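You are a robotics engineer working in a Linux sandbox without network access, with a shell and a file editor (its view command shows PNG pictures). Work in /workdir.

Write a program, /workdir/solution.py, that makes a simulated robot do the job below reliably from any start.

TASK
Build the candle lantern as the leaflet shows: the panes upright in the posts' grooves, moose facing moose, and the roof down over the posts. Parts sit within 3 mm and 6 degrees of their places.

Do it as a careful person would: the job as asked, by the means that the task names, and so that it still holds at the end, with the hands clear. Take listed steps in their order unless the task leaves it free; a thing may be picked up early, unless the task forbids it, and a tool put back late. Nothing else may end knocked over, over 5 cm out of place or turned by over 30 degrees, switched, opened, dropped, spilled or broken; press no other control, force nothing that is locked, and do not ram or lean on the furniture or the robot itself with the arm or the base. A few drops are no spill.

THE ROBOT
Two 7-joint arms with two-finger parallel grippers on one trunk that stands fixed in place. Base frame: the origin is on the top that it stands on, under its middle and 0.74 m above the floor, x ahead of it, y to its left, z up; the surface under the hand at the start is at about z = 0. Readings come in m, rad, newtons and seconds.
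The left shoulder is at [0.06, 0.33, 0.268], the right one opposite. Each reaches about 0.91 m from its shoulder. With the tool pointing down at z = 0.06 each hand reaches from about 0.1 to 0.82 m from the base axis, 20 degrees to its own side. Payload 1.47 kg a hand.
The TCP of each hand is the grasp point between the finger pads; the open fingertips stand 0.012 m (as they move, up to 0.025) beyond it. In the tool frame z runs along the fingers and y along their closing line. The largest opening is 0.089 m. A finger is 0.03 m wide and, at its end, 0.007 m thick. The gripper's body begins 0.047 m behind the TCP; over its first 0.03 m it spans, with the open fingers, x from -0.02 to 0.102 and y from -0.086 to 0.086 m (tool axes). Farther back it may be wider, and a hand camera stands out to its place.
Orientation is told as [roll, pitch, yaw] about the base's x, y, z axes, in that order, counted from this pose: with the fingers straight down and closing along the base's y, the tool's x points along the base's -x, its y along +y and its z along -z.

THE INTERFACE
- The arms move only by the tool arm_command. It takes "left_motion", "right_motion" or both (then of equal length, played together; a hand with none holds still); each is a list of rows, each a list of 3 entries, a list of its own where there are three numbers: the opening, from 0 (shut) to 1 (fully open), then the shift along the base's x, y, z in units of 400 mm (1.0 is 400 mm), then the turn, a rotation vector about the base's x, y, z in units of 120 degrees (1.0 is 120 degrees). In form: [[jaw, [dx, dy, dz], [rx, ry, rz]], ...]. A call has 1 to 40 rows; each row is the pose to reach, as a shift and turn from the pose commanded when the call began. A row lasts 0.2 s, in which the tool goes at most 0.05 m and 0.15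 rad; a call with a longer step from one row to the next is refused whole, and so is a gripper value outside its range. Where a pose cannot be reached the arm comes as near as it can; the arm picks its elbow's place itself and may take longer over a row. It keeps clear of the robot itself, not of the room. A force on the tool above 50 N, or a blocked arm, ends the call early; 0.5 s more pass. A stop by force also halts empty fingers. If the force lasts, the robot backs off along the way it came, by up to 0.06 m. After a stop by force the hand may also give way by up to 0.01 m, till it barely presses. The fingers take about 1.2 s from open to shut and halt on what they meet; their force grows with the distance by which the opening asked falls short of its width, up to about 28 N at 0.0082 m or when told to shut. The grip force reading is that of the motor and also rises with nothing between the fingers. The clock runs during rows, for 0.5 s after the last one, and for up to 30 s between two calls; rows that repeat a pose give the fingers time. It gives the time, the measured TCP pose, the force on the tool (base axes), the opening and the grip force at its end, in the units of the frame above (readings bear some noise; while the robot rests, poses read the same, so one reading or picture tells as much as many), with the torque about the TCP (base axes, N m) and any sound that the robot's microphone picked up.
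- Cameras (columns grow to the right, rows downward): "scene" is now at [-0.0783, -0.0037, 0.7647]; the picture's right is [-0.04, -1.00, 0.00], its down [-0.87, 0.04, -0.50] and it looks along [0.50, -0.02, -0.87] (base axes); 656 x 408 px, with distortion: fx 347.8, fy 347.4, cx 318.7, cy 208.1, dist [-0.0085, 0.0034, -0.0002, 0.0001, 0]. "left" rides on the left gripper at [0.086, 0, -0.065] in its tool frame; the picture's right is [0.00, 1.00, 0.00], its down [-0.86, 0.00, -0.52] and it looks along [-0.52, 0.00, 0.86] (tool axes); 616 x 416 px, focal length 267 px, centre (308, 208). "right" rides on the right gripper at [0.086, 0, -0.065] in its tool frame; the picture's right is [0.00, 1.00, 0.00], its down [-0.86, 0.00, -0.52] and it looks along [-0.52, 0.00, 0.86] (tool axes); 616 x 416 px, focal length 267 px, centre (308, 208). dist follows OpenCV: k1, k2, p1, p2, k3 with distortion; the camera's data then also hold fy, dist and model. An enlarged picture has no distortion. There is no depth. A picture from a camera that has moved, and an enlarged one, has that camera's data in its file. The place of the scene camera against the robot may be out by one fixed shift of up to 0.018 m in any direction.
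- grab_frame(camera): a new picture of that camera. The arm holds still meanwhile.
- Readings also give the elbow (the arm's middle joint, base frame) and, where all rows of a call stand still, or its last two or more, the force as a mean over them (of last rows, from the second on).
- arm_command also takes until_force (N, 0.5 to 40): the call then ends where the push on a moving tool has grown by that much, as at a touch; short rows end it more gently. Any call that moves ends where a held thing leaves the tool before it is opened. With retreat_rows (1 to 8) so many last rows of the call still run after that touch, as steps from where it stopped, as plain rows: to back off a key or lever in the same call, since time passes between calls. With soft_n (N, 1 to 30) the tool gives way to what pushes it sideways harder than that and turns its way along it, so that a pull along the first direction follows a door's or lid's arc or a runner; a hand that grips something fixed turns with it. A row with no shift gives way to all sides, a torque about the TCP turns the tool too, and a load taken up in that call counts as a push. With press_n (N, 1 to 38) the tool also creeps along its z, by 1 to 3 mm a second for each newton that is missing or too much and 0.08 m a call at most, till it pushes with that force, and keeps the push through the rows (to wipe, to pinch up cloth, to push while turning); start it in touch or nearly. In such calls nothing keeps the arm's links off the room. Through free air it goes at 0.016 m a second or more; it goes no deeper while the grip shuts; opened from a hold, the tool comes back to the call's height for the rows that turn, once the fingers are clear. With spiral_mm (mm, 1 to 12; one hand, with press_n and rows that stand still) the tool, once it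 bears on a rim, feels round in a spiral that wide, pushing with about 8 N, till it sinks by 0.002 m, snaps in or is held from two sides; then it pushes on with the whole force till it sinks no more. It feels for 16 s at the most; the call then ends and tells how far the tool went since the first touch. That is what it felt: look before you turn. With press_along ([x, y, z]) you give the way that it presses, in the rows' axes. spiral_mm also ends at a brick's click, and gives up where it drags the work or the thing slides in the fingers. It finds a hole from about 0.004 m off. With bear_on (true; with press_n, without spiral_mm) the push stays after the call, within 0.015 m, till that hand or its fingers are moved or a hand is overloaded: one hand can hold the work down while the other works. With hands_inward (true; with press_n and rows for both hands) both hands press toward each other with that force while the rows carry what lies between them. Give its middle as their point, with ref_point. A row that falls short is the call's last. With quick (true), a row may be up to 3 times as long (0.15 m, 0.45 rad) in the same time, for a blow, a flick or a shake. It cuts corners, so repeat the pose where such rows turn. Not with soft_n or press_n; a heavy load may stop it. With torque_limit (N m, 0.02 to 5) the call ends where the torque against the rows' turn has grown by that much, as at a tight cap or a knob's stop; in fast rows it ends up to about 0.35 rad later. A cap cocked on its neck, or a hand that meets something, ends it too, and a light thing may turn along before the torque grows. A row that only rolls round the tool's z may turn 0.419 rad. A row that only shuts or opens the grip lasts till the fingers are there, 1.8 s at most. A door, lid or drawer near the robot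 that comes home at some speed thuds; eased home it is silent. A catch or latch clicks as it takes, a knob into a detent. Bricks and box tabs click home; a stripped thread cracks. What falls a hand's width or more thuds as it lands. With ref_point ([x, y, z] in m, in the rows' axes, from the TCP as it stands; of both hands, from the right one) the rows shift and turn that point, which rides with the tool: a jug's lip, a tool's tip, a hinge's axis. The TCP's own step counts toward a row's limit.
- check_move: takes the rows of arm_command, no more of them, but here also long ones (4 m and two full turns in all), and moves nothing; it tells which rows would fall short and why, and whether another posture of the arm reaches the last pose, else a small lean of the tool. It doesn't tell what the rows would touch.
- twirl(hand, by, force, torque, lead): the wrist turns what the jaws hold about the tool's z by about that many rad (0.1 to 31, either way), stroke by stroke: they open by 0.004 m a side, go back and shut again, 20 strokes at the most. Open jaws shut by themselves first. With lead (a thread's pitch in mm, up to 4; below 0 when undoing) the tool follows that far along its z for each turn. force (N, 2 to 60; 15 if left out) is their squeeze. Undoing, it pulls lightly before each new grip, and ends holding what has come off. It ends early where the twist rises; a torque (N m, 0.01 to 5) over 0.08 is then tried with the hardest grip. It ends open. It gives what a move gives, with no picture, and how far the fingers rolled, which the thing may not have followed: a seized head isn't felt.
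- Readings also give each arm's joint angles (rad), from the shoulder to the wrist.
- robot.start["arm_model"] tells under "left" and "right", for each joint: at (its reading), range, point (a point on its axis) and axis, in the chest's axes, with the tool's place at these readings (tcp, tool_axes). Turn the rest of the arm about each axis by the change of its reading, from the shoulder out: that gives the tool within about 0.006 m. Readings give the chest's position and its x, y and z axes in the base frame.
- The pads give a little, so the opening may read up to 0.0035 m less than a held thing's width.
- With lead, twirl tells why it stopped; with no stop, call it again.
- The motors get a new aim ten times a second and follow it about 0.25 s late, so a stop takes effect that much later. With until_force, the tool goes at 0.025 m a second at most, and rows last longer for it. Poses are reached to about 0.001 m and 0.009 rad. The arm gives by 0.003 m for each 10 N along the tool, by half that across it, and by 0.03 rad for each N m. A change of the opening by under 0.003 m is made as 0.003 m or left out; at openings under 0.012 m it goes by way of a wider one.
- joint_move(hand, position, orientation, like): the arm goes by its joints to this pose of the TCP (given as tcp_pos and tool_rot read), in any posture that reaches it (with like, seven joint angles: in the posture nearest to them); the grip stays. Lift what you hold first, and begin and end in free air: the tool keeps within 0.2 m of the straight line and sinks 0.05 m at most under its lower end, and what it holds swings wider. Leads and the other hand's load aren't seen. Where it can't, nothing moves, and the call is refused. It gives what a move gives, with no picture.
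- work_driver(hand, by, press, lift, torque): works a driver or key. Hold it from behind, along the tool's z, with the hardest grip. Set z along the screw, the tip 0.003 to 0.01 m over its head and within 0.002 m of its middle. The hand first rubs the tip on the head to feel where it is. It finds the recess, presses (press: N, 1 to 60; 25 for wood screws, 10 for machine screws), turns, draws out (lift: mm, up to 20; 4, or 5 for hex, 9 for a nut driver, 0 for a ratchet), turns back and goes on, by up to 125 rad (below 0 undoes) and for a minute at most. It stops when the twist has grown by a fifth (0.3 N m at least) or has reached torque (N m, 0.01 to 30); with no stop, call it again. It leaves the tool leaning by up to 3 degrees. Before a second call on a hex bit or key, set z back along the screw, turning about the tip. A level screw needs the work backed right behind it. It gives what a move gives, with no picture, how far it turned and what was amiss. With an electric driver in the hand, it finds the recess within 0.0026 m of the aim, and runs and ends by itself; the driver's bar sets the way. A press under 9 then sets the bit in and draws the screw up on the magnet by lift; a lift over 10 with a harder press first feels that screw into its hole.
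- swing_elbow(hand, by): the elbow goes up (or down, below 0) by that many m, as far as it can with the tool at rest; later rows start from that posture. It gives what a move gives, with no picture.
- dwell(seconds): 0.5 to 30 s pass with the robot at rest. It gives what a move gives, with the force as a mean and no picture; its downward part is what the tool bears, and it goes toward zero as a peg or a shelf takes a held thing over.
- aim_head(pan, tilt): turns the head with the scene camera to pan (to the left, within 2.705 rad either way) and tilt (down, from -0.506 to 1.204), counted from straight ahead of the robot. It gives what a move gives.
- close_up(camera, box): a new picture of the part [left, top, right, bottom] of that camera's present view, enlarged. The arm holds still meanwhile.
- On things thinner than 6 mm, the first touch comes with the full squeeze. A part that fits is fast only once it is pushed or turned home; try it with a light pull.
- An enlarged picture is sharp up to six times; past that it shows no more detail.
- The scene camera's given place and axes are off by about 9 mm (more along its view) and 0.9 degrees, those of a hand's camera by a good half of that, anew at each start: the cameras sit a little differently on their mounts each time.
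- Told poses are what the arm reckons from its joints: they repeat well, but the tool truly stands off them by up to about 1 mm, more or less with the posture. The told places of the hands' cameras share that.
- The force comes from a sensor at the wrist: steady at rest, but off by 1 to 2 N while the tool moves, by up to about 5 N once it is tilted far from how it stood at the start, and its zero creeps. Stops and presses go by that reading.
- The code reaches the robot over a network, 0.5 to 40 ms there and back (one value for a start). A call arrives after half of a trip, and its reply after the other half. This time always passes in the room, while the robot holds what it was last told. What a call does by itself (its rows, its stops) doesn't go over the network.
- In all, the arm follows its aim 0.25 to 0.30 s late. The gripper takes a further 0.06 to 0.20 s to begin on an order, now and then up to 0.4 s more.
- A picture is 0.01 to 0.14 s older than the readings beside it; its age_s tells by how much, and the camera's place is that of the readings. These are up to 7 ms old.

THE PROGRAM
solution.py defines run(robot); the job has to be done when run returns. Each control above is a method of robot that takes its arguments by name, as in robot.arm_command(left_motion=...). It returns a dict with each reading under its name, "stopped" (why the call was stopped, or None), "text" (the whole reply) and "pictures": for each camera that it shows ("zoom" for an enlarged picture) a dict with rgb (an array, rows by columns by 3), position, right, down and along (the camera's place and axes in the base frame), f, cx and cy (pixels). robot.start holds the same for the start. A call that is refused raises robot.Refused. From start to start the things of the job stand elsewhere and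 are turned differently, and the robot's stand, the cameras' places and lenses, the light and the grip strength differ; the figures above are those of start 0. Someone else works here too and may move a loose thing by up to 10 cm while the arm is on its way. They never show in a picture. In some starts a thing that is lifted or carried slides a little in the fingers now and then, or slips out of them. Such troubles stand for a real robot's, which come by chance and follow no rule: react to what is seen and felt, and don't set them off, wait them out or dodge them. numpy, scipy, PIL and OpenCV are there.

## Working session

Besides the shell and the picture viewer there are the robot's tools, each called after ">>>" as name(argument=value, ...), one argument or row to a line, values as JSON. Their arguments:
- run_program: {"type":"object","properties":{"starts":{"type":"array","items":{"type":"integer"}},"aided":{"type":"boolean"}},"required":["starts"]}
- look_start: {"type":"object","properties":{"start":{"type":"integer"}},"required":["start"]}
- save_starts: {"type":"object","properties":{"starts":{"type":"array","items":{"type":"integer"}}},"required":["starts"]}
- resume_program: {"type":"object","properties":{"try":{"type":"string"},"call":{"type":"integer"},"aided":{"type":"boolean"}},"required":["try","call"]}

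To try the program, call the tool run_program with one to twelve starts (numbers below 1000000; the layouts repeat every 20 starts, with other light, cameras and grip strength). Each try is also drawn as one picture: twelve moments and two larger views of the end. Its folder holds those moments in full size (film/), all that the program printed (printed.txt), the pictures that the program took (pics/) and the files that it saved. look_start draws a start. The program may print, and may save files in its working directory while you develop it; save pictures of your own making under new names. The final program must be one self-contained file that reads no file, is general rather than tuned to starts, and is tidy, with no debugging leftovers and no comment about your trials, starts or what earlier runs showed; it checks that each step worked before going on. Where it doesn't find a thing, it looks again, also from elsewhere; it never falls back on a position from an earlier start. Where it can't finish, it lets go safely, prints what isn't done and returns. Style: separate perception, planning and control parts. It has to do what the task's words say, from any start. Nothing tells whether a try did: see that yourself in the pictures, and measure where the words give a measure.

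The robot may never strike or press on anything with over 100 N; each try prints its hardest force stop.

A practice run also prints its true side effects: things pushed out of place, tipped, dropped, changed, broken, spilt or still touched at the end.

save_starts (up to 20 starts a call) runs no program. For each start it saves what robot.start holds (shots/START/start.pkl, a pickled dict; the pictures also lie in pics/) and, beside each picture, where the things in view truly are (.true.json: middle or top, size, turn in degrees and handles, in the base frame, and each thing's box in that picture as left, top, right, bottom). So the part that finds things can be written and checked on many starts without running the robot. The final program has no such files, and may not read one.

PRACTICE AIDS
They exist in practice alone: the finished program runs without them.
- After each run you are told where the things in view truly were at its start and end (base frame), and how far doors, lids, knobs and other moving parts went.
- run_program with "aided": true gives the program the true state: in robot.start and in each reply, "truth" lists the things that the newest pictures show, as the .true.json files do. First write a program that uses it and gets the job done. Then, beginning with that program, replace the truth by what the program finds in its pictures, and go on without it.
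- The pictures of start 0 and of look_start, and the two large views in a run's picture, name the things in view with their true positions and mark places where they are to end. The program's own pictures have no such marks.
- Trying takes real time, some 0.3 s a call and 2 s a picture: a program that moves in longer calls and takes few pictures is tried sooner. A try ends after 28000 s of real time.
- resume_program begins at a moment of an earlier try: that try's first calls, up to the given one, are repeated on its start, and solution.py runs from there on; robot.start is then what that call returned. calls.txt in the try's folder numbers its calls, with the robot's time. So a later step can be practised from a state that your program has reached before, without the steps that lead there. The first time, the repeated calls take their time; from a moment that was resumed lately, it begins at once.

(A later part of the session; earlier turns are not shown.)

```bash
cd /workdir; ls; wc -l dev/p*.py; cat build.sh; cat ed.py
```

```text
build.sh
ctx
dev
ed.py
lg
m1.png
m2.png
m3.png
m4.png
m5.png
mont.py
pics
runs
shots
solution.py
start0
  126 dev/p1_geom.py
  274 dev/p2_shapes.py
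  412 dev/p3_percept.py
  117 dev/p3b_bench.py
  221 dev/p4_plan.py
  176 dev/p5_control.py
  255 dev/p6_job.py
   82 dev/p9_debug.py
 1663 total
#!/bin/bash
cd /workdir/dev
cat p1_geom.py p2_shapes.py p3_percept.py p3b_bench.py p4_plan.py p5_control.py p6_job.py > ../solution.py
[ "$1" = final ] || cat p9_debug.py >> ../solution.py
python3 -c "import ast;ast.parse(open('/workdir/solution.py').read())"
def sub(f,*pairs):
    p='/workdir/dev/'+f; s=open(p).read()
    for a,b in zip(pairs[::2],pairs[1::2]):
        assert s.count(a)==1,(f,s.count(a),a)
        s=s.replace(a,b)
    open(p,'w').write(s)
def cut(f,a,b,new):
    p='/workdir/dev/'+f; s=open(p).read(); i=s.index(a); j=s.index(b,i+1) if b else len(s)
    open(p,'w').write(s[:i]+new+s[j:])
```

```bash
cd /workdir; cat dev/p1_geom.py dev/p2_shapes.py
```

```text
"""Builds the candle lantern: candle, four posts, two moose panes, two pine panes, roof.

The file has five parts: geometry, the shapes of the parts, perception, planning, control, and
last the job itself.  Lengths are in metres, angles in radians, poses are 4 x 4 matrices.
"""
import itertools
from dataclasses import dataclass, field
from functools import cached_property, lru_cache

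import cv2
import numpy as np
from scipy import ndimage
from scipy.optimize import least_squares
from scipy.spatial import ConvexHull
from scipy.spatial.transform import Rotation

# ======================================================================================
# Geometry
# ======================================================================================

MM = 0.001
QUARTER = np.pi / 2
UP = np.array([0.0, 0.0, 1.0])


def pose(position=(0, 0, 0), turn=(0, 0, 0)):
    """The pose with this position and this rotation vector."""
    T = np.eye(4)
    T[:3, :3] = Rotation.from_rotvec(turn).as_matrix()
    T[:3, 3] = position
    return T


def upright(x, y, z=0.0, yaw=0.0):
    return pose((x, y, z), (0, 0, yaw))


def inverse(T):
    out = np.eye(4)
    out[:3, :3] = T[:3, :3].T
    out[:3, 3] = -T[:3, :3].T @ T[:3, 3]
    return out


def apply(T, points):
    return np.asarray(points, float) @ T[:3, :3].T + T[:3, 3]


def shifted(T, shift):
    """The pose moved along the base's axes."""
    return pose(shift) @ T


def yaw_of(T):
    return np.arctan2(T[1, 0], T[0, 0])


def lean_of(T):
    return np.arccos(np.clip(T[2, 2], -1, 1))


def turn_between(A, B):
    """The rotation vector, in the base's axes, that takes A's axes to B's."""
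    return Rotation.from_matrix(B[:3, :3] @ A[:3, :3].T).as_rotvec()


def distance(A, B):
    return np.linalg.norm(A[:3, 3] - B[:3, 3])


def blend(A, B, share):
    """The pose this share of the way from A to B."""
    T = pose(turn=share * turn_between(A, B)) @ A
    T[:3, 3] = A[:3, 3] + share * (B[:3, 3] - A[:3, 3])
    return T


def at_height(T, z):
    return shifted(T, (0, 0, z - T[2, 3]))


def wrap(angle, period=2 * np.pi):
    return (angle + period / 2) % period - period / 2


def unit(v):
    v = np.asarray(v, float)
    return v / np.maximum(np.linalg.norm(v, axis=-1, keepdims=True), 1e-12)


def quarter_turns():
    return [upright(0, 0, 0, k * QUARTER) for k in range(4)]


class Solid:
    """A convex body: the points p with normals @ p <= offsets."""

    def __init__(self, normals, offsets):
        self.normals, self.offsets = np.asarray(normals, float), np.asarray(offsets, float)

    @classmethod
    def box(cls, low, high):
        return cls(np.vstack([np.eye(3), -np.eye(3)]), np.r_[high, -np.asarray(low)])

    @classmethod
    def hull(cls, points):
        planes = np.unique(np.round(ConvexHull(points).equations, 7), axis=0)
        return cls(planes[:, :3], -planes[:, 3])

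    def at(self, T):
        normals = self.normals @ T[:3, :3].T
        return Solid(normals, self.offsets + normals @ T[:3, 3])

    def gap(self, points):
        """A lower bound of each point's distance from the body; below 0 inside."""
        return (points @ self.normals.T - self.offsets).max(axis=-1)

    def hides(self, eye, points, grown):
        """Which of the points lie behind the body, seen from the eye."""
        start = self.normals @ eye - self.offsets - grown
        rate = (points - eye) @ self.normals.T
        rate = np.where(np.abs(rate) < 1e-12, 1e-12, rate)
        crossing = -start / rate
        enter = np.where(rate < 0, crossing, 0).max(axis=1)
        leave = np.where(rate > 0, crossing, 1).min(axis=1)
        return enter < leave


# ======================================================================================
# The shapes of the parts.  Each has its origin in the middle of its foot, with z up.
# ======================================================================================

BASE_HALF, BASE_TOP = 0.064, 0.022
POST_SPACING = 0.046
POST_HALF, POST_LENGTH, TENON = 0.010, 0.129, 0.014
POST_TOP = BASE_TOP - TENON + POST_LENGTH
GROOVE_FLOOR = 0.005
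PANE_HALF, PANE_THICKNESS, PANE_HEIGHT = 0.0405, 0.003, 0.112
CANDLE_RADIUS, CANDLE_HEIGHT = 0.018, 0.060
CUP_TOP = 0.034
ROOF_HALF, ROOF_SKIRT, ROOF_RECESS = 0.0614, 0.0145, 0.012
RACK_TOP = 0.024


def square(half, z, depth=None, centre=(0, 0)):
    depth = half if depth is None else depth
    corners = [(half, depth), (-half, depth), (-half, -depth), (half, -depth)]
    return np.array([(centre[0] + x, centre[1] + y, z) for x, y in corners])


def circle(radius, z, count=24):
    angles = np.arange(count) * 2 * np.pi / count
    return np.stack([radius * np.cos(angles), radius * np.sin(angles), np.full(count, z)], axis=1)


def patch(half, z, depth=None, count=5):
    """Points spread over a level rectangle."""
    steps = np.linspace(-1, 1, count)
    return np.array([(half * i, (depth or half) * j, z) for i in steps for j in steps])


def fence(half, z, depth=None):
    """Points round a level rectangle."""
    corners = square(half, z, depth)
    return np.vstack([corners + s * (np.roll(corners, 1, 0) - corners) for s in (0, .25, .5, .75)])


def between(starts, ends):
    return np.stack([starts, ends], axis=1).astype(float)


def path(points):
    return between(points[:-1], points[1:])


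def loop(points):
    return between(points, np.roll(points, -1, axis=0))


@dataclass(eq=False)
class Shape:
    """What a thing looks like and what room it takes."""
    name: str
    edges: np.ndarray                             # straight edges: (count, 2 ends, 3)
    solids: list
    columns: list = field(default_factory=list)   # rounded shafts: (ring at the foot, height of the top)
    colours: list = field(default_factory=list)   # (colour, weight, points that show it)
    period: float = 2 * np.pi                     # the turn about z after which it looks the same

    def outline(self, eye):
        """The edges, with the two sides of each shaft as seen from the eye."""
        lines = [self.edges]
        for ring, top in self.columns:
            rays = (ring - eye) @ (1, 1j, 0)
            angles = np.angle(rays / rays.mean())
            sides = ring[[angles.argmin(), angles.argmax()]]
            lines.append(between(sides, sides * (1, 1, 0) + top * UP))
        return np.concatenate(lines)

    @cached_property
    def skeleton(self):
        """Points along all the edges."""
        spacing = 0.008
        lines = np.concatenate([self.outline(eye) for eye in square(1.0, 0)[:2]])
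        runs = [np.linspace(a, b, int(np.linalg.norm(b - a) / spacing) + 2) for a, b in lines]
        points = np.vstack(runs)
        return points[np.unique(np.round(points / spacing * 2), axis=0, return_index=True)[1]]

    @cached_property
    def radius(self):
        return np.linalg.norm(self.edges, axis=-1).max()


def joined(name, members, period=2 * np.pi):
    """One shape made of several upright ones, each with its pose."""
    return Shape(name,
                 np.concatenate([apply(T, shape.edges) for shape, T in members]),
                 [solid.at(T) for shape, T in members for solid in shape.solids],
                 columns=[(apply(T, ring), top + T[2, 3]) for shape, T in members for ring, top in shape.columns],
                 colours=[(colour, weight, apply(T, points)) for shape, T in members
                          for colour, weight, points in shape.colours],
                 period=period)


def slab(half, depth, top, chamfer=0.0014):
    """The edges and the body of a board with a chamfered top."""
    face = square(half - chamfer, top, depth - chamfer)
    rim, foot = square(half, top - chamfer, depth), square(half, 0, depth)
    return [loop(face), loop(rim), between(rim, foot)], Solid.hull(np.vstack([face, rim, foot]))


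def base_shape():
    edges, board = slab(BASE_HALF, BASE_HALF, BASE_TOP)
    sockets = square(POST_SPACING, BASE_TOP)
    edges += [loop(square(0.0062, BASE_TOP, centre=socket)) for socket in sockets]
    edges += [loop(circle(0.0222, CUP_TOP)), loop(circle(0.0222, BASE_TOP))]
    cup = Solid.hull(np.vstack([circle(0.0222, CUP_TOP), circle(0.0222, 0.01)]))
    colours = [("pale", 1.0, np.vstack([fence(0.057, BASE_TOP), fence(0.032, BASE_TOP)])),
               ("pale", -0.8, fence(0.083, BASE_TOP / 2)),
               ("dark", 0.5, sockets), ("orange", 0.4, circle(0.021, CUP_TOP, 8))]
    return Shape("base", np.concatenate(edges), [board, cup], colours=colours, period=QUARTER)


def candle_shape():
    face, rim = circle(0.016, CANDLE_HEIGHT), circle(CANDLE_RADIUS, CANDLE_HEIGHT - 0.002)
    foot = circle(CANDLE_RADIUS, 0.002)
    colours = [("yellow", 1.0, patch(0.009, CANDLE_HEIGHT, count=3)),
               ("yellow", 0.4, patch(0.006, CANDLE_HEIGHT / 2, count=3)),
               ("yellow", -0.8, circle(0.045, CANDLE_HEIGHT / 2, 12))]
    return Shape("candle", np.concatenate([loop(face), loop(rim), loop(foot)]),
                 [Solid.hull(np.vstack([face, rim, foot]))],
                 columns=[(circle(CANDLE_RADIUS, 0.002, 90), CANDLE_HEIGHT - 0.002)], colours=colours, period=0)


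def groove_edges():
    """The edges of a groove in a post's +x face: its flared mouth and its two long rims."""
    mouth = [(0.009, 0.0035), (GROOVE_FLOOR, 0.0035), (GROOVE_FLOOR, -0.0035), (0.009, -0.0035)]
    rims = [[(POST_HALF, y, POST_LENGTH - 0.005), (POST_HALF, y, TENON + 0.002)]
            for y in (0.0021, -0.0021)]
    return np.concatenate([path(np.array([(x, y, POST_LENGTH) for x, y in mouth])), rims])


def post_shape(grooved):
    """A post with its grooves in the +x and +y faces, or one whose grooves are not yet known."""
    def ring(z):
        return np.vstack([apply(T, [(POST_HALF, -0.009, z), (POST_HALF, 0.009, z)])
                          for T in quarter_turns()])

    top, rim, shoulder = square(0.009, POST_LENGTH), ring(POST_LENGTH - MM), ring(TENON)
    neck, waist, tip = square(0.0059, TENON), square(0.0059, 0.003), square(0.0035, 0)
    edges = [between(neck, waist), loop(waist), loop(tip)]
    for k, T in enumerate(quarter_turns()):
        has_groove = grooved and k < 2
        gap = 0.0035 if has_groove else 0
        for x, z, inner in ((0.009, POST_LENGTH, gap), (POST_HALF, POST_LENGTH - MM, gap), (POST_HALF, TENON, 0.006)):
            edges.append(apply(T, [[(x, sign * inner, z), (x, sign * 0.009, z)] for sign in (1, -1)]))
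        if has_groove:
            edges.append(apply(T, groove_edges()))
    solids = [Solid.hull(np.vstack([top, rim, shoulder])), Solid.hull(np.vstack([neck, waist, tip]))]
    spine = np.array([(0, 0, z) for z in (0.035, 0.06, 0.09, 0.12)])
    return Shape("post", np.concatenate(edges), solids, [(shoulder, POST_LENGTH - MM)],
                 [("brown", 0.35, spine)], period=2 * np.pi if grooved else QUARTER)


def pane_shape(name, colour, sunk=0.0):
    """A pane with its width along x, or what shows of one that is sunk into a slot."""
    top, foot = (square(PANE_HALF, z, PANE_THICKNESS / 2) for z in (PANE_HEIGHT, sunk))
    sky = np.array([(x, 0, z) for x in (-0.034, -0.017, 0.017, 0.034) for z in (0.084, 0.104)])
    return Shape(name, np.concatenate([loop(top), loop(foot), between(top, foot)]),
                 [Solid.hull(np.vstack([top, foot]))], colours=[(colour, 0.35, sky)], period=np.pi)


def pane_end_shape():
    """The long edges of a pane's -x end, which faces the camera when the pane is in the fingers."""
    sides = [[(-PANE_HALF, y, 0.012), (-PANE_HALF, y, PANE_HEIGHT - 0.012)] for y in (-0.0015, 0.0015)]
    return Shape("pane end", np.array(sides), [])


def roof_shape():
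    foot, eaves, ridge = square(ROOF_HALF, 0), square(ROOF_HALF, ROOF_SKIRT), square(0.020, 0.0386)
    cap = circle(0.0187, 0.064)
    edges = [loop(foot), loop(eaves), between(foot, eaves), between(eaves, ridge), loop(cap)]
    chimney = np.vstack([circle(0.016, 0.03), cap, [(0, 0, 0.070)]])
    colours = [("copper", 1.0, np.vstack([fence(0.052, 0.02), fence(0.03, 0.033)])),
               ("copper", -0.8, fence(0.080, 0.01))]
    return Shape("roof", np.concatenate(edges),
                 [Solid.hull(np.vstack([foot, eaves, ridge])), Solid.hull(chimney)],
                 colours=colours, period=QUARTER)


def rack_shape(name, half, depth, around, period):
    edges, board = slab(half, depth, RACK_TOP)
    colours = [("pale", 0.5, fence(half - 0.007, RACK_TOP, depth - 0.007)),
               ("pale", -0.4, fence(half + 0.018, RACK_TOP / 2, depth + 0.018))] + around
    return Shape(name, np.concatenate(edges), [board], colours=colours, period=period)


def block_shape(name, low, high):
    corners = np.array(list(itertools.product(*zip(low, high))))
    sides = [between(corners[::2], corners[1::2]), loop(corners[[1, 3, 7, 5]])]
    return Shape(name, np.concatenate(sides), [Solid.box(low, high)])


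def leaflet_shape():
    """The leaflet on its stand, with its origin in the middle of its front foot, facing -x."""
    face = np.array([(0, 0.21, 0), (0, -0.21, 0), (0.132, -0.21, 0.265), (0.132, 0.21, 0.265)])
    back = np.array([(0.2, 0.21, 0), (0.2, -0.21, 0)])
    across = np.linspace(-0.2, 0.2, 11)
    paper = [(0.004, y, 0.008) for y in across]
    paper += [(z / 2, y, z) for z in (0.03, 0.06) for y in (-0.203, 0.203)]
    beside = [(-0.010, y, 0) for y in across]
    beside += [(z / 2, y, z) for z in (0.008, 0.03, 0.06) for y in (-0.222, 0.222)]
    return Shape("leaflet", loop(face), [Solid.hull(np.vstack([face, back]))],
                 colours=[("white", 1.0, np.array(paper)), ("white", -1.0, np.array(beside))])


BASE, CANDLE, ROOF, LEAFLET = base_shape(), candle_shape(), roof_shape(), leaflet_shape()
POST, PLAIN_POST = post_shape(grooved=True), post_shape(grooved=False)
MOOSE, PINE = pane_shape("moose pane", "orange"), pane_shape("pine pane", "green")
PANES = (MOOSE, PINE)
SLOTTED_PANE, PANE_END = pane_shape("pane", "print", sunk=0.0187), pane_end_shape()
POST_RACK = rack_shape("post block", 0.052, 0.052, [("brown", -0.8, fence(0.085, 0.06))], QUARTER)
PANE_RACK = rack_shape("pane block", 0.100, 0.046, [("print", -0.8, fence(0.115, 0.09, 0.09))], np.pi)
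MAST = block_shape("mast", (-0.06, -0.03, 0), (0.03, 0.03, 0.7))
NEIGHBOUR = block_shape("next bench place", (0.1, 0.46, 0), (0.7, 0.8, 0.15))

# Where the parts stand in their blocks at first.
POST_HOLES = [upright(x, y, RACK_TOP - TENON) for x, y, _ in square(0.030, 0)]
PANE_SLOTS = [upright(x, y, 0.006) for x, y, _ in square(0.050, 0, 0.028)]

# Where they are to end, on the base.  Each post turns its grooves toward its two neighbours.
CANDLE_SEAT = upright(0, 0, BASE_TOP)
POST_SEATS = [T @ upright(-POST_SPACING, -POST_SPACING, BASE_TOP - TENON) for T in quarter_turns()]
PANE_SEATS = [T @ upright(0, -POST_SPACING, BASE_TOP) for T in quarter_turns()]
ROOF_SEAT = upright(0, 0, POST_TOP - ROOF_RECESS)

# The hand's frame has its origin at the TCP.  With the fingers pointing down, its z is up, its y
# is their closing line, and the camera sits on the -x side.
FULL_OPENING = 0.0888
FINGER_REACH = 0.025
CAMERA_MOUNT = pose((-0.0864, 0, 0.065), (0, -np.radians(31.13), 0)) @ pose(turn=unit((1, 1, 0)) * np.pi)


def hand_bodies(opening):
    """The corners of the two fingers, the palm and the wrist."""
    bodies = []
    for side in (1, -1):
        tip = square(0.011, -FINGER_REACH, 0.004, (0, side * (opening / 2 + 0.004)))
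        pad = square(0.016, 0.0, 0.007, (0, side * (opening / 2 + 0.007)))
        root = square(0.020, 0.047, 0.016, (0, side * (opening / 2 + 0.016)))
        bodies.append(np.vstack([tip, pad, root]))
    bodies.append(np.vstack([square(0.061, z, 0.086, (-0.041, 0)) for z in (0.047, 0.077)]))
    bodies.append(np.vstack([square(0.085, z, 0.086, (-0.035, 0)) for z in (0.077, 0.25)]))
    return bodies


@lru_cache(maxsize=None)
def hand_solids(opening):
    return [Solid.hull(body) for body in hand_bodies(opening)]


@dataclass(eq=False)
class Thing:
    """A thing on the bench.  Its place counts from what it stands in, or else from the robot."""
    shape: Shape
    place: np.ndarray
    holder: "Thing" = None

    @property
    def pose(self):
        return self.place if self.holder is None else self.holder.pose @ self.place

    def put(self, T, holder=None):
        self.place, self.holder = T if holder is None else inverse(holder.pose) @ T, holder

    def solids(self):
        return [solid.at(self.pose) for solid in self.shape.solids]

    def points(self):
        return apply(self.pose, self.shape.skeleton)
```

```bash
cd /workdir; cat dev/p3_percept.py
```

```text
# ======================================================================================
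# Perception: things are spotted by their colours, then measured by their edges
# ======================================================================================

BENCH_LOW, BENCH_HIGH = np.array([0.0, -0.46]), np.array([0.64, 0.46])
DIRECTIONS = 8


@dataclass
class Camera:
    """A pinhole camera.  The axes of its pose are the picture's right, down and along."""
    pose: np.ndarray
    f: float
    centre: np.ndarray
    size: np.ndarray

    @classmethod
    def of_picture(cls, picture):
        axes = np.array([picture["right"], picture["down"], picture["along"]]).T
        T = pose(picture["position"], Rotation.from_matrix(axes).as_rotvec())
        return cls(T, picture["f"], np.array([picture["cx"], picture["cy"]]) - 0.5,
                   np.array(picture["rgb"].shape[1::-1]))

    def at(self, T):
        return Camera(T, self.f, self.centre, self.size)

    @property
    def eye(self):
        return self.pose[:3, 3]

    def pixels(self, points):
        return self.flatten(apply(inverse(self.pose), points))

    def flatten(self, local):
        return self.centre + self.f * local[..., :2] / np.maximum(local[..., 2:], 0.005)

    def shows(self, pixels, border=0):
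        return ((pixels >= border) & (pixels <= self.size - 1 - border)).all(axis=-1)

    def box_round(self, points):
        """The box, of the picture's proportions, that holds these points."""
        pixels = np.clip(self.pixels(points) + 0.5, 0, self.size)
        low, high = pixels.min(axis=0), pixels.max(axis=0)
        half = self.size / 2 * np.clip(((high - low) / self.size).max(), 1 / 6, 1)
        middle = np.clip((low + high) / 2, half, self.size - half)
        return np.r_[np.maximum(middle - half, 0), np.minimum(middle + half, self.size)].tolist()


def ramp(values, zero, one):
    return np.clip((values - zero) / (one - zero), 0, 1)


def read_at(image, pixels):
    """The image's values at these pixels (rows, columns, 2); 0 outside."""
    pixels = np.clip(pixels, -9, 9999).astype(np.float32)
    return cv2.remap(image, pixels[..., 0], pixels[..., 1], cv2.INTER_LINEAR)


class View:
    """A picture with its camera, and the pose of the hand that carried the camera."""

    def __init__(self, rgb, camera, hand=None, opening=0.0):
        self.rgb, self.camera, self.hand = rgb.astype(np.float32), camera, hand
        self.opening = opening
        self.fingers = [] if hand is None else [solid.at(hand) for solid in hand_solids(opening)[:2]]
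        self.widened = {}

    @cached_property
    def colours(self):
        """How much each pixel has of each colour, with the bench top as the white balance."""
        logs = np.log(cv2.GaussianBlur(self.rgb, (0, 0), 0.8) + 4)
        red, warm = logs[..., 0] - logs[..., 1], logs[..., 1] - logs[..., 2]
        light = logs[..., :2].mean(axis=-1)
        bench = self.camera.pixels(patch(0.24, 0, 0.4, count=80) + (0.28, 0, 0))
        bench = bench[self.camera.shows(bench)].astype(int)
        at = (bench[:, 1], bench[:, 0]) if len(bench) > 50 else ...
        red, warm = red - np.median(red[at]) + 0.30, warm - np.median(warm[at]) + 0.27
        light = light - np.median(light[at])
        maps = {
            "yellow": ramp(warm, 0.6, 0.85) * ramp(red, 0.33, 0.25) * ramp(red, 0.0, 0.07),
            "orange": ramp(warm, 0.62, 0.8) * ramp(red, 0.27, 0.35) * ramp(red - warm, -0.15, -0.3),
            "green": ramp(red, 0.14, 0.04) * ramp(warm, 0.2, 0.32),
            "copper": (ramp(red, 0.39, 0.48) * ramp(red - warm, -0.4, -0.25)
                       * ramp(light, -0.75, -0.5)),
            "dark": ramp(light, -0.25, -0.6),
            "brown": ramp(light, -0.15, -0.45) * ramp(red, 0.32, 0.42),
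            "pale": (ramp(warm, 0.33, 0.43) * ramp(warm, 0.85, 0.7) * ramp(red, 0.45, 0.38)
                     * ramp(red, 0.15, 0.22) * ramp(light, -0.35, -0.1)),
            "white": ramp(np.abs(red) + np.abs(warm), 0.32, 0.2) * ramp(light, -0.1, 0.1),
        }
        maps["print"] = np.maximum(maps["orange"], maps["green"])
        maps["redness"] = red
        return {name: values.astype(np.float32) for name, values in maps.items()}

    def colour_at(self, name, points):
        return read_at(self.colours[name], self.camera.pixels(points)[None]).mean()

    @cached_property
    def edge_maps(self):
        """For each direction, how surely an edge that faces that way runs through each pixel."""
        logs = cv2.GaussianBlur(np.log(self.rgb + 12), (0, 0), 1.0)
        across, down = (cv2.Sobel(logs, -1, *order) / 8 for order in ((1, 0), (0, 1)))
        xx, yy, xy = ((a * b).sum(axis=-1) for a, b in ((across,) * 2, (down,) * 2, (across, down)))
        faint = max(0.015, 3 * np.sqrt(np.median(xx + yy)))
        maps = []
        for twice in np.arange(DIRECTIONS) * 2 * np.pi / DIRECTIONS:
            strength = np.sqrt(np.maximum((xx - yy) * np.cos(twice) + 2 * xy * np.sin(twice), 0))
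            maps.append((strength / (strength + faint)).astype(np.float32))
        return maps

    def edges_within(self, reach):
        """The edge maps, with each edge spread this many pixels to its sides."""
        reach = int(round(reach))
        if reach not in self.widened:
            disc = cv2.getStructuringElement(cv2.MORPH_ELLIPSE, (2 * reach + 1,) * 2)
            self.widened[reach] = np.array([cv2.GaussianBlur(cv2.dilate(m, disc), (0, 0), 0.5 + reach / 2)
                                            for m in self.edge_maps])
        return self.widened[reach]

    def nearest_edges(self, pixels, normals, reach):
        """How far along its normal each pixel is from an edge, and whether there is one."""
        steps = np.arange(-reach - 3, reach + 3.01, 0.5)
        tangents = normals[:, ::-1] * (1, -1)
        line = pixels[:, None] + steps[:, None] * normals[:, None]
        profile = np.mean([read_at(self.rgb, line + k * tangents[:, None]) for k in range(-3, 4)], axis=0)
        profile /= profile.mean(axis=1, keepdims=True) + 12
        slope = 2 * np.linalg.norm(ndimage.gaussian_filter1d(profile, 1.6, axis=1, order=1), axis=2)
        before, here, after = slope[:, :-2], slope[:, 1:-1], slope[:, 2:]
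        steps = steps[1:-1]
        faint = max(0.012, 2.5 * np.percentile(slope, 25))
        peaks = (here > before) & (here >= after) & (here > faint) & (np.abs(steps) <= reach)
        best = np.argmax(peaks * here * np.exp(-(steps / reach) ** 2), axis=1)
        before, here, after, found = (a[np.arange(len(best)), best] for a in (before, here, after, peaks))
        fraction = 0.5 * (before - after) / np.minimum(before - 2 * here + after, -1e-9)
        return steps[best] + 0.5 * np.clip(fraction, -0.5, 0.5), found


def spot(view, shape, low, high, yaws=None, count=4):
    """The likeliest places of an upright shape within a part of the bench, by colour."""
    cell = 0.003
    if yaws is None:
        yaws = np.arange(0, shape.period, 0.08) if shape.period else [0.0]
    rim = int(max(np.hypot(*points[:, :2].T).max() for _, _, points in shape.colours) / cell) + 2
    nx, ny = ((np.asarray(high) - low) / cell).astype(int) + 1
    xs, ys = np.meshgrid(low[0] + cell * np.arange(-rim, nx + rim),
                         low[1] + cell * np.arange(-rim, ny + rim), indexing="ij")
    layers = {}
    scores = np.zeros((len(yaws), nx, ny), np.float32)
    for colour, weight, points in shape.colours:
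        for point in points:
            key = colour, round(point[2], 3)
            if key not in layers:
                plane = np.stack([xs, ys, np.full_like(xs, point[2])], axis=-1)
                layers[key] = read_at(view.colours[colour], view.camera.pixels(plane))
            turned = complex(*point[:2]) * np.exp(1j * np.asarray(yaws)) / cell
            for score, i, j in zip(scores, rim + np.rint(turned.real).astype(int),
                                   rim + np.rint(turned.imag).astype(int)):
                score += weight / len(points) * layers[key][i:i + nx, j:j + ny]
    best = scores.max(axis=0) / sum(weight for _, weight, _ in shape.colours if weight > 0)
    places = []
    for _ in range(count):
        i, j = np.unravel_index(best.argmax(), best.shape)
        yaw = yaws[scores[:, i, j].argmax()]
        places.append((float(best[i, j]), upright(low[0] + cell * i, low[1] + cell * j, 0, yaw)))
        best[max(0, i - 8):i + 9, max(0, j - 8):j + 9] = -9
    return places


def visible_edges(camera, shape, T, blockers, most=320):
    """Points on the shape's edges that the camera sees, in its own frame, with their normals in
    the picture."""
    eye = apply(inverse(T), camera.eye)
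    lines = shape.outline(eye)
    ends = camera.pixels(apply(T, lines))
    lengths = np.minimum(np.linalg.norm(ends[:, 1] - ends[:, 0], axis=1), 900)
    counts = np.where(lengths > 2.5, np.ceil(lengths / 7), 0).astype(int)
    which = np.repeat(np.arange(len(lines)), counts)
    share = (np.arange(len(which)) - np.repeat(np.cumsum(counts) - counts, counts) + 0.5) / counts[which]
    points = lines[which, 0] + share[:, None] * (lines[which, 1] - lines[which, 0])
    normals = unit(ends[which, 1] - ends[which, 0])[:, ::-1] * (1, -1)
    seen = camera.shows(camera.pixels(apply(T, points)), border=7)
    for solid in shape.solids:
        seen[seen] = ~solid.hides(eye, points[seen], -0.00005)
    for solid in blockers:
        seen[seen] = ~solid.hides(camera.eye, apply(T, points[seen]), 0.0005)
    kept = np.flatnonzero(seen)
    if len(kept) > most:
        kept = kept[np.linspace(0, len(kept) - 1, most).astype(int)]
    return points[kept], normals[kept]


@dataclass
class Fit:
    pose: np.ndarray
    support: float   # the share of the visible edges that were found where the pose puts them


class EdgeFit:
    """Lays a shape's edges on those of a picture.

    The pose may differ from the guess by `spread`: three shifts and three turns in the axes of
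    `frame`, which is the guess itself unless given.
    """

    def __init__(self, view, shape, guess, spread, blockers=(), frame=None):
        self.view, self.shape, self.blockers = view, shape, blockers
        self.spread = np.asarray(spread, float)
        self.free = np.flatnonzero(self.spread)
        self.frame = guess if frame is None else frame
        self.inner = inverse(self.frame) @ guess

    def pose_at(self, x):
        return self.frame @ pose(x[:3], x[3:]) @ self.inner

    def edges_at(self, x, most=320):
        return visible_edges(self.view.camera, self.shape, self.pose_at(x), self.blockers, most)

    @cached_property
    def expected(self):
        """How many edge points are in sight at the guess."""
        return len(self.edges_at(np.zeros(6))[0])

    def pixels_at(self, trials, points):
        """The points' pixels under each of many trial poses."""
        to_camera = inverse(self.view.camera.pose) @ self.frame
        turns = to_camera[:3, :3] @ Rotation.from_rotvec(trials[:, 3:]).as_matrix()
        local = apply(self.inner, points) @ turns.transpose(0, 2, 1)
        return self.view.camera.flatten(local + apply(to_camera, trials[:, :3])[:, None])

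    def slopes_at(self, x, points, normals):
        """The points' pixels, and how fast each free number moves them along their normals."""
        pixels = self.pixels_at(x + np.vstack([np.zeros(6), 1e-5 * np.eye(6)[self.free]]), points)
        return pixels[0], ((pixels[1:] - pixels[0]) * normals).sum(axis=-1).T / 1e-5

    def shares(self, slopes):
        """Each point's say in the fit.  A few short edges may be all that fix the pose one way."""
        moves = slopes * self.spread[self.free]
        leverage = (moves @ np.linalg.inv(moves.T @ moves + len(moves) * np.eye(len(self.free))) * moves).sum(axis=1)
        return 0.4 / len(moves) + 0.6 * leverage / leverage.sum()

    def scores(self, trials, points, normals, reach, shares=None):
        maps = self.view.edges_within(reach)
        facing = np.rint(np.arctan2(normals[:, 1], normals[:, 0]) / np.pi * DIRECTIONS).astype(int)
        out = []
        for batch in np.array_split(trials, len(trials) // 2000 + 1):
            pixels = np.rint(self.pixels_at(batch, points)).astype(int)
            inside = np.clip(pixels, 0, self.view.camera.size - 1)
            strength = maps[facing % DIRECTIONS, inside[..., 1], inside[..., 0]]
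            out.append(np.average(np.where((inside == pixels).all(axis=-1), strength, 0.3), 1, shares))
        return np.concatenate(out)

    def search(self):
        """The few best poses of a grid over the spread, followed into ever finer grids."""
        points, normals = self.edges_at(np.zeros(6), most=150)
        if len(points) < 8:
            return []
        per_pixel = np.zeros(6)
        slopes = self.slopes_at(np.zeros(6), points, normals)[1]
        per_pixel[self.free] = 1 / np.maximum(np.percentile(np.abs(slopes), 97, axis=0), 1e-6)
        extent = self.spread / np.maximum(per_pixel, 1e-12)
        pitch = 3.0
        while np.prod(2 * np.floor(extent / pitch + 0.5) + 1) > 16000:
            pitch *= 1.15
        axes = [np.arange(-n, n + 1) for n in np.floor(extent / pitch + 0.5)]
        trials = np.array(list(itertools.product(*axes))) * pitch * per_pixel
        while True:
            order = np.argsort(-self.scores(trials, points, normals, pitch / 2, self.shares(slopes)))
            leaders = trials[order[:1]]
            for trial in trials[order[1:400]]:
                apart = np.abs(leaders - trial)[:, self.free] / per_pixel[self.free]
                if len(leaders) < 10 and apart.max(axis=1).min() > 1.2 * max(pitch, 3):
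                    leaders = np.vstack([leaders, trial])
            if pitch < 2:
                return leaders[:4]
            pitch /= 2
            around = np.array(list(itertools.product(*[(-1, 0, 1) if e > pitch else (0,) for e in extent])))
            trials = (leaders[:, None] + around * pitch * per_pixel).reshape(-1, 6)

    def refine(self, x):
        """Least squares on the distances to the nearest edges, held loosely to the guess."""
        x, prior = x.copy(), 2 / self.spread[self.free]
        for reach in (3.0, 2.0, 1.5):
            points, normals = self.edges_at(x)
            if len(points) < 8:
                return Fit(self.pose_at(x), 0.0)
            pixels, slopes = self.slopes_at(x, points, normals)
            offsets, found = self.view.nearest_edges(pixels, normals, reach)
            step = np.zeros(len(self.free))
            for _ in range(5):
                weights = found / (1 + ((offsets - slopes @ step) / (0.35 * reach)) ** 2) / 2
                step = np.linalg.solve(slopes.T @ (weights[:, None] * slopes) + np.diag(prior ** 2),
                                       slopes.T @ (weights * offsets) - prior ** 2 * x[self.free])
            x[self.free] += step
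        agreeing = self.shares(slopes) @ (found & (np.abs(offsets - slopes @ step) < 1.2))
        return Fit(self.pose_at(x), agreeing * min(1.0, len(points) / (0.9 * self.expected)))

    def best(self):
        fits = [self.refine(x) for x in self.search()] or [Fit(self.pose_at(np.zeros(6)), 0.0)]
        return max(fits, key=lambda fit: fit.support)


def on_bench(shift, turn):
    """The spread of a thing that stands upright at a known height."""
    return shift, shift, 0, 0, 0, turn


def line_of_sight(camera, point):
    """A frame at the point whose z points at the camera and whose x points right in the picture."""
    z = unit(camera.eye - point)
    x = unit(np.cross(z, np.cross(camera.pose[:3, 0], z)))
    T = pose(point)
    T[:3, :3] = np.array([x, np.cross(z, x), z]).T
    return T


def base_in_camera(view, guess, shift, depth, blockers):
    """The base's pose in the camera's frame, fitted without trust in the camera's place."""
    frame = line_of_sight(view.camera, apply(guess, (0, 0, BASE_TOP)))
    fit = EdgeFit(view, BASE, guess, (shift, shift, depth, 0.03, 0.03, 0.06), blockers, frame).best()
    return Fit(inverse(view.camera.pose) @ fit.pose, fit.support)


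def groove_turn(view, T, blockers):
    """The pose of a post turned so that its grooves face +x and +y, and how clear that is."""
    groove = Shape("groove", groove_edges()[:3], PLAIN_POST.solids)
    strengths = []
    for turn in quarter_turns():
        fit = EdgeFit(view, groove, T @ turn, np.zeros(6), blockers)
        points, normals = fit.edges_at(np.zeros(6))
        strengths.append(fit.scores(np.zeros((1, 6)), points, normals, 1)[0] if len(points) else np.nan)
    pairs = np.array(strengths) + np.roll(strengths, -1)
    if np.isnan(pairs).any():
        return T, 0.0
    order = np.argsort(-pairs)
    return T @ quarter_turns()[order[0]], float(pairs[order[0]] - pairs[order[1]])


def held_pane(view, guess):
    """The pose of a pane in the fingers.  The camera sees only its end, a plain strip between two
    corners.  The strip's sides tell the pane's plane, the corners how far it has slid and swung."""
    fit = EdgeFit(view, PANE_END, guess, (0, 0.0015, 0, 0.012, 0, 0.02), view.fingers, view.hand).best()
    heights = np.arange(-0.05, PANE_HEIGHT + 0.008, 0.0001)
    lines = apply(fit.pose, [[(-PANE_HALF, y, z) for z in heights] for y in (-0.0007, 0, 0.0007)])
    pixels = view.camera.pixels(lines)
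    run = np.cumsum(np.r_[0, np.linalg.norm(np.diff(pixels[1], axis=0), axis=1)])
    even = np.searchsorted(run, np.arange(0, run[-1], 0.5))
    even = even[view.camera.shows(pixels[1, even], border=1)]
    profile = np.log(read_at(cv2.GaussianBlur(view.rgb, (0, 0), 0.7), pixels[:, even]).mean(axis=0) + 12)
    change = 2 * np.linalg.norm(ndimage.gaussian_filter1d(profile, 2.5, axis=0, order=1), axis=1)
    middle = np.searchsorted(heights[even], 0.55 * PANE_HEIGHT)
    corners = []
    for outward in (np.arange(middle, -1, -1), np.arange(middle, len(even))):
        strength = change[outward]
        before = np.maximum.accumulate(np.r_[[0.006] * 12, strength[:-12]])
        corners.append(outward[np.argmax(np.minimum(strength, 0.1) + 0.01 * strength - 2 * before)])
    seen = pixels[1, even[corners]]
    spread, pinch = np.array([0.7 * MM, 6 * MM, 0.04]), view.hand @ pose((0, 0, -0.015))

    def pose_at(x):
        shift, slide, swing = x * spread
        return pinch @ pose((shift, 0, slide), (0, swing, 0)) @ inverse(pinch) @ fit.pose

    def residuals(x):
        ends = apply(pose_at(x), [(-PANE_HALF, 0, 0), (-PANE_HALF, 0, PANE_HEIGHT)])
        return np.r_[(view.camera.pixels(ends) - seen)[:, 1] / 2, x]

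    x = least_squares(residuals, np.zeros(3)).x
    return Fit(pose_at(x), fit.support if np.abs(x).max() < 4 else 0.0)


def held_part(view, shape, guess):
    """The pose of a part in the fingers, where it may have slid."""
    if shape in PANES:
        return held_pane(view, guess)
    as_gripped, slid = (EdgeFit(view, shape, guess, spread, view.fingers, view.hand).best() for spread in
                        ((0.002, 0.0015, 0.002, 0.012, 0.012, 0.02), (0.006, 0.0015, 0.018, 0.012, 0.1, 0.02)))
    return slid if slid.support > as_gripped.support + 0.06 else as_gripped


def mooseness(view, T):
    """Above 0 where the pane's sky is the moose pane's orange, below 0 where it is green."""
    sky = view.camera.pixels(apply(T, SLOTTED_PANE.colours[0][2]))
    return float(np.median(read_at(view.colours["redness"], sky[None]))) - 0.28


def calibrate_mount(sightings, mount):
    """The camera's pose on the hand that best explains the base as seen from several hand poses.

    Each sighting is the hand's pose and the base's pose in the camera's frame.  Returns the mount,
    the base's pose, and how far each sighting disagrees.
    """
    marks = np.vstack([square(POST_SPACING, BASE_TOP), square(BASE_HALF, BASE_TOP)])
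    first = sightings[0][0] @ mount @ sightings[0][1]

    def unpack(x):
        return mount @ pose(x[:3], x[3:6]), upright(*(first[:2, 3] + x[6:8]), 0, yaw_of(first) + x[8])

    def errors(x):
        camera, base = unpack(x)
        out = []
        for hand, seen in sightings:
            expected, measured = apply(inverse(hand @ camera) @ base, marks), apply(seen, marks)
            out.append((unit(expected) - unit(measured)) * np.linalg.norm(measured, axis=1, keepdims=True))
        return np.array(out)

    def residuals(x):
        return np.r_[errors(x).ravel() / (0.5 * MM), x[:3] / (6 * MM), x[3:6] / 0.012]

    x = least_squares(residuals, np.zeros(9), x_scale=0.001, loss="soft_l1").x
    return *unpack(x), np.linalg.norm(errors(x), axis=2).mean(axis=1)
```

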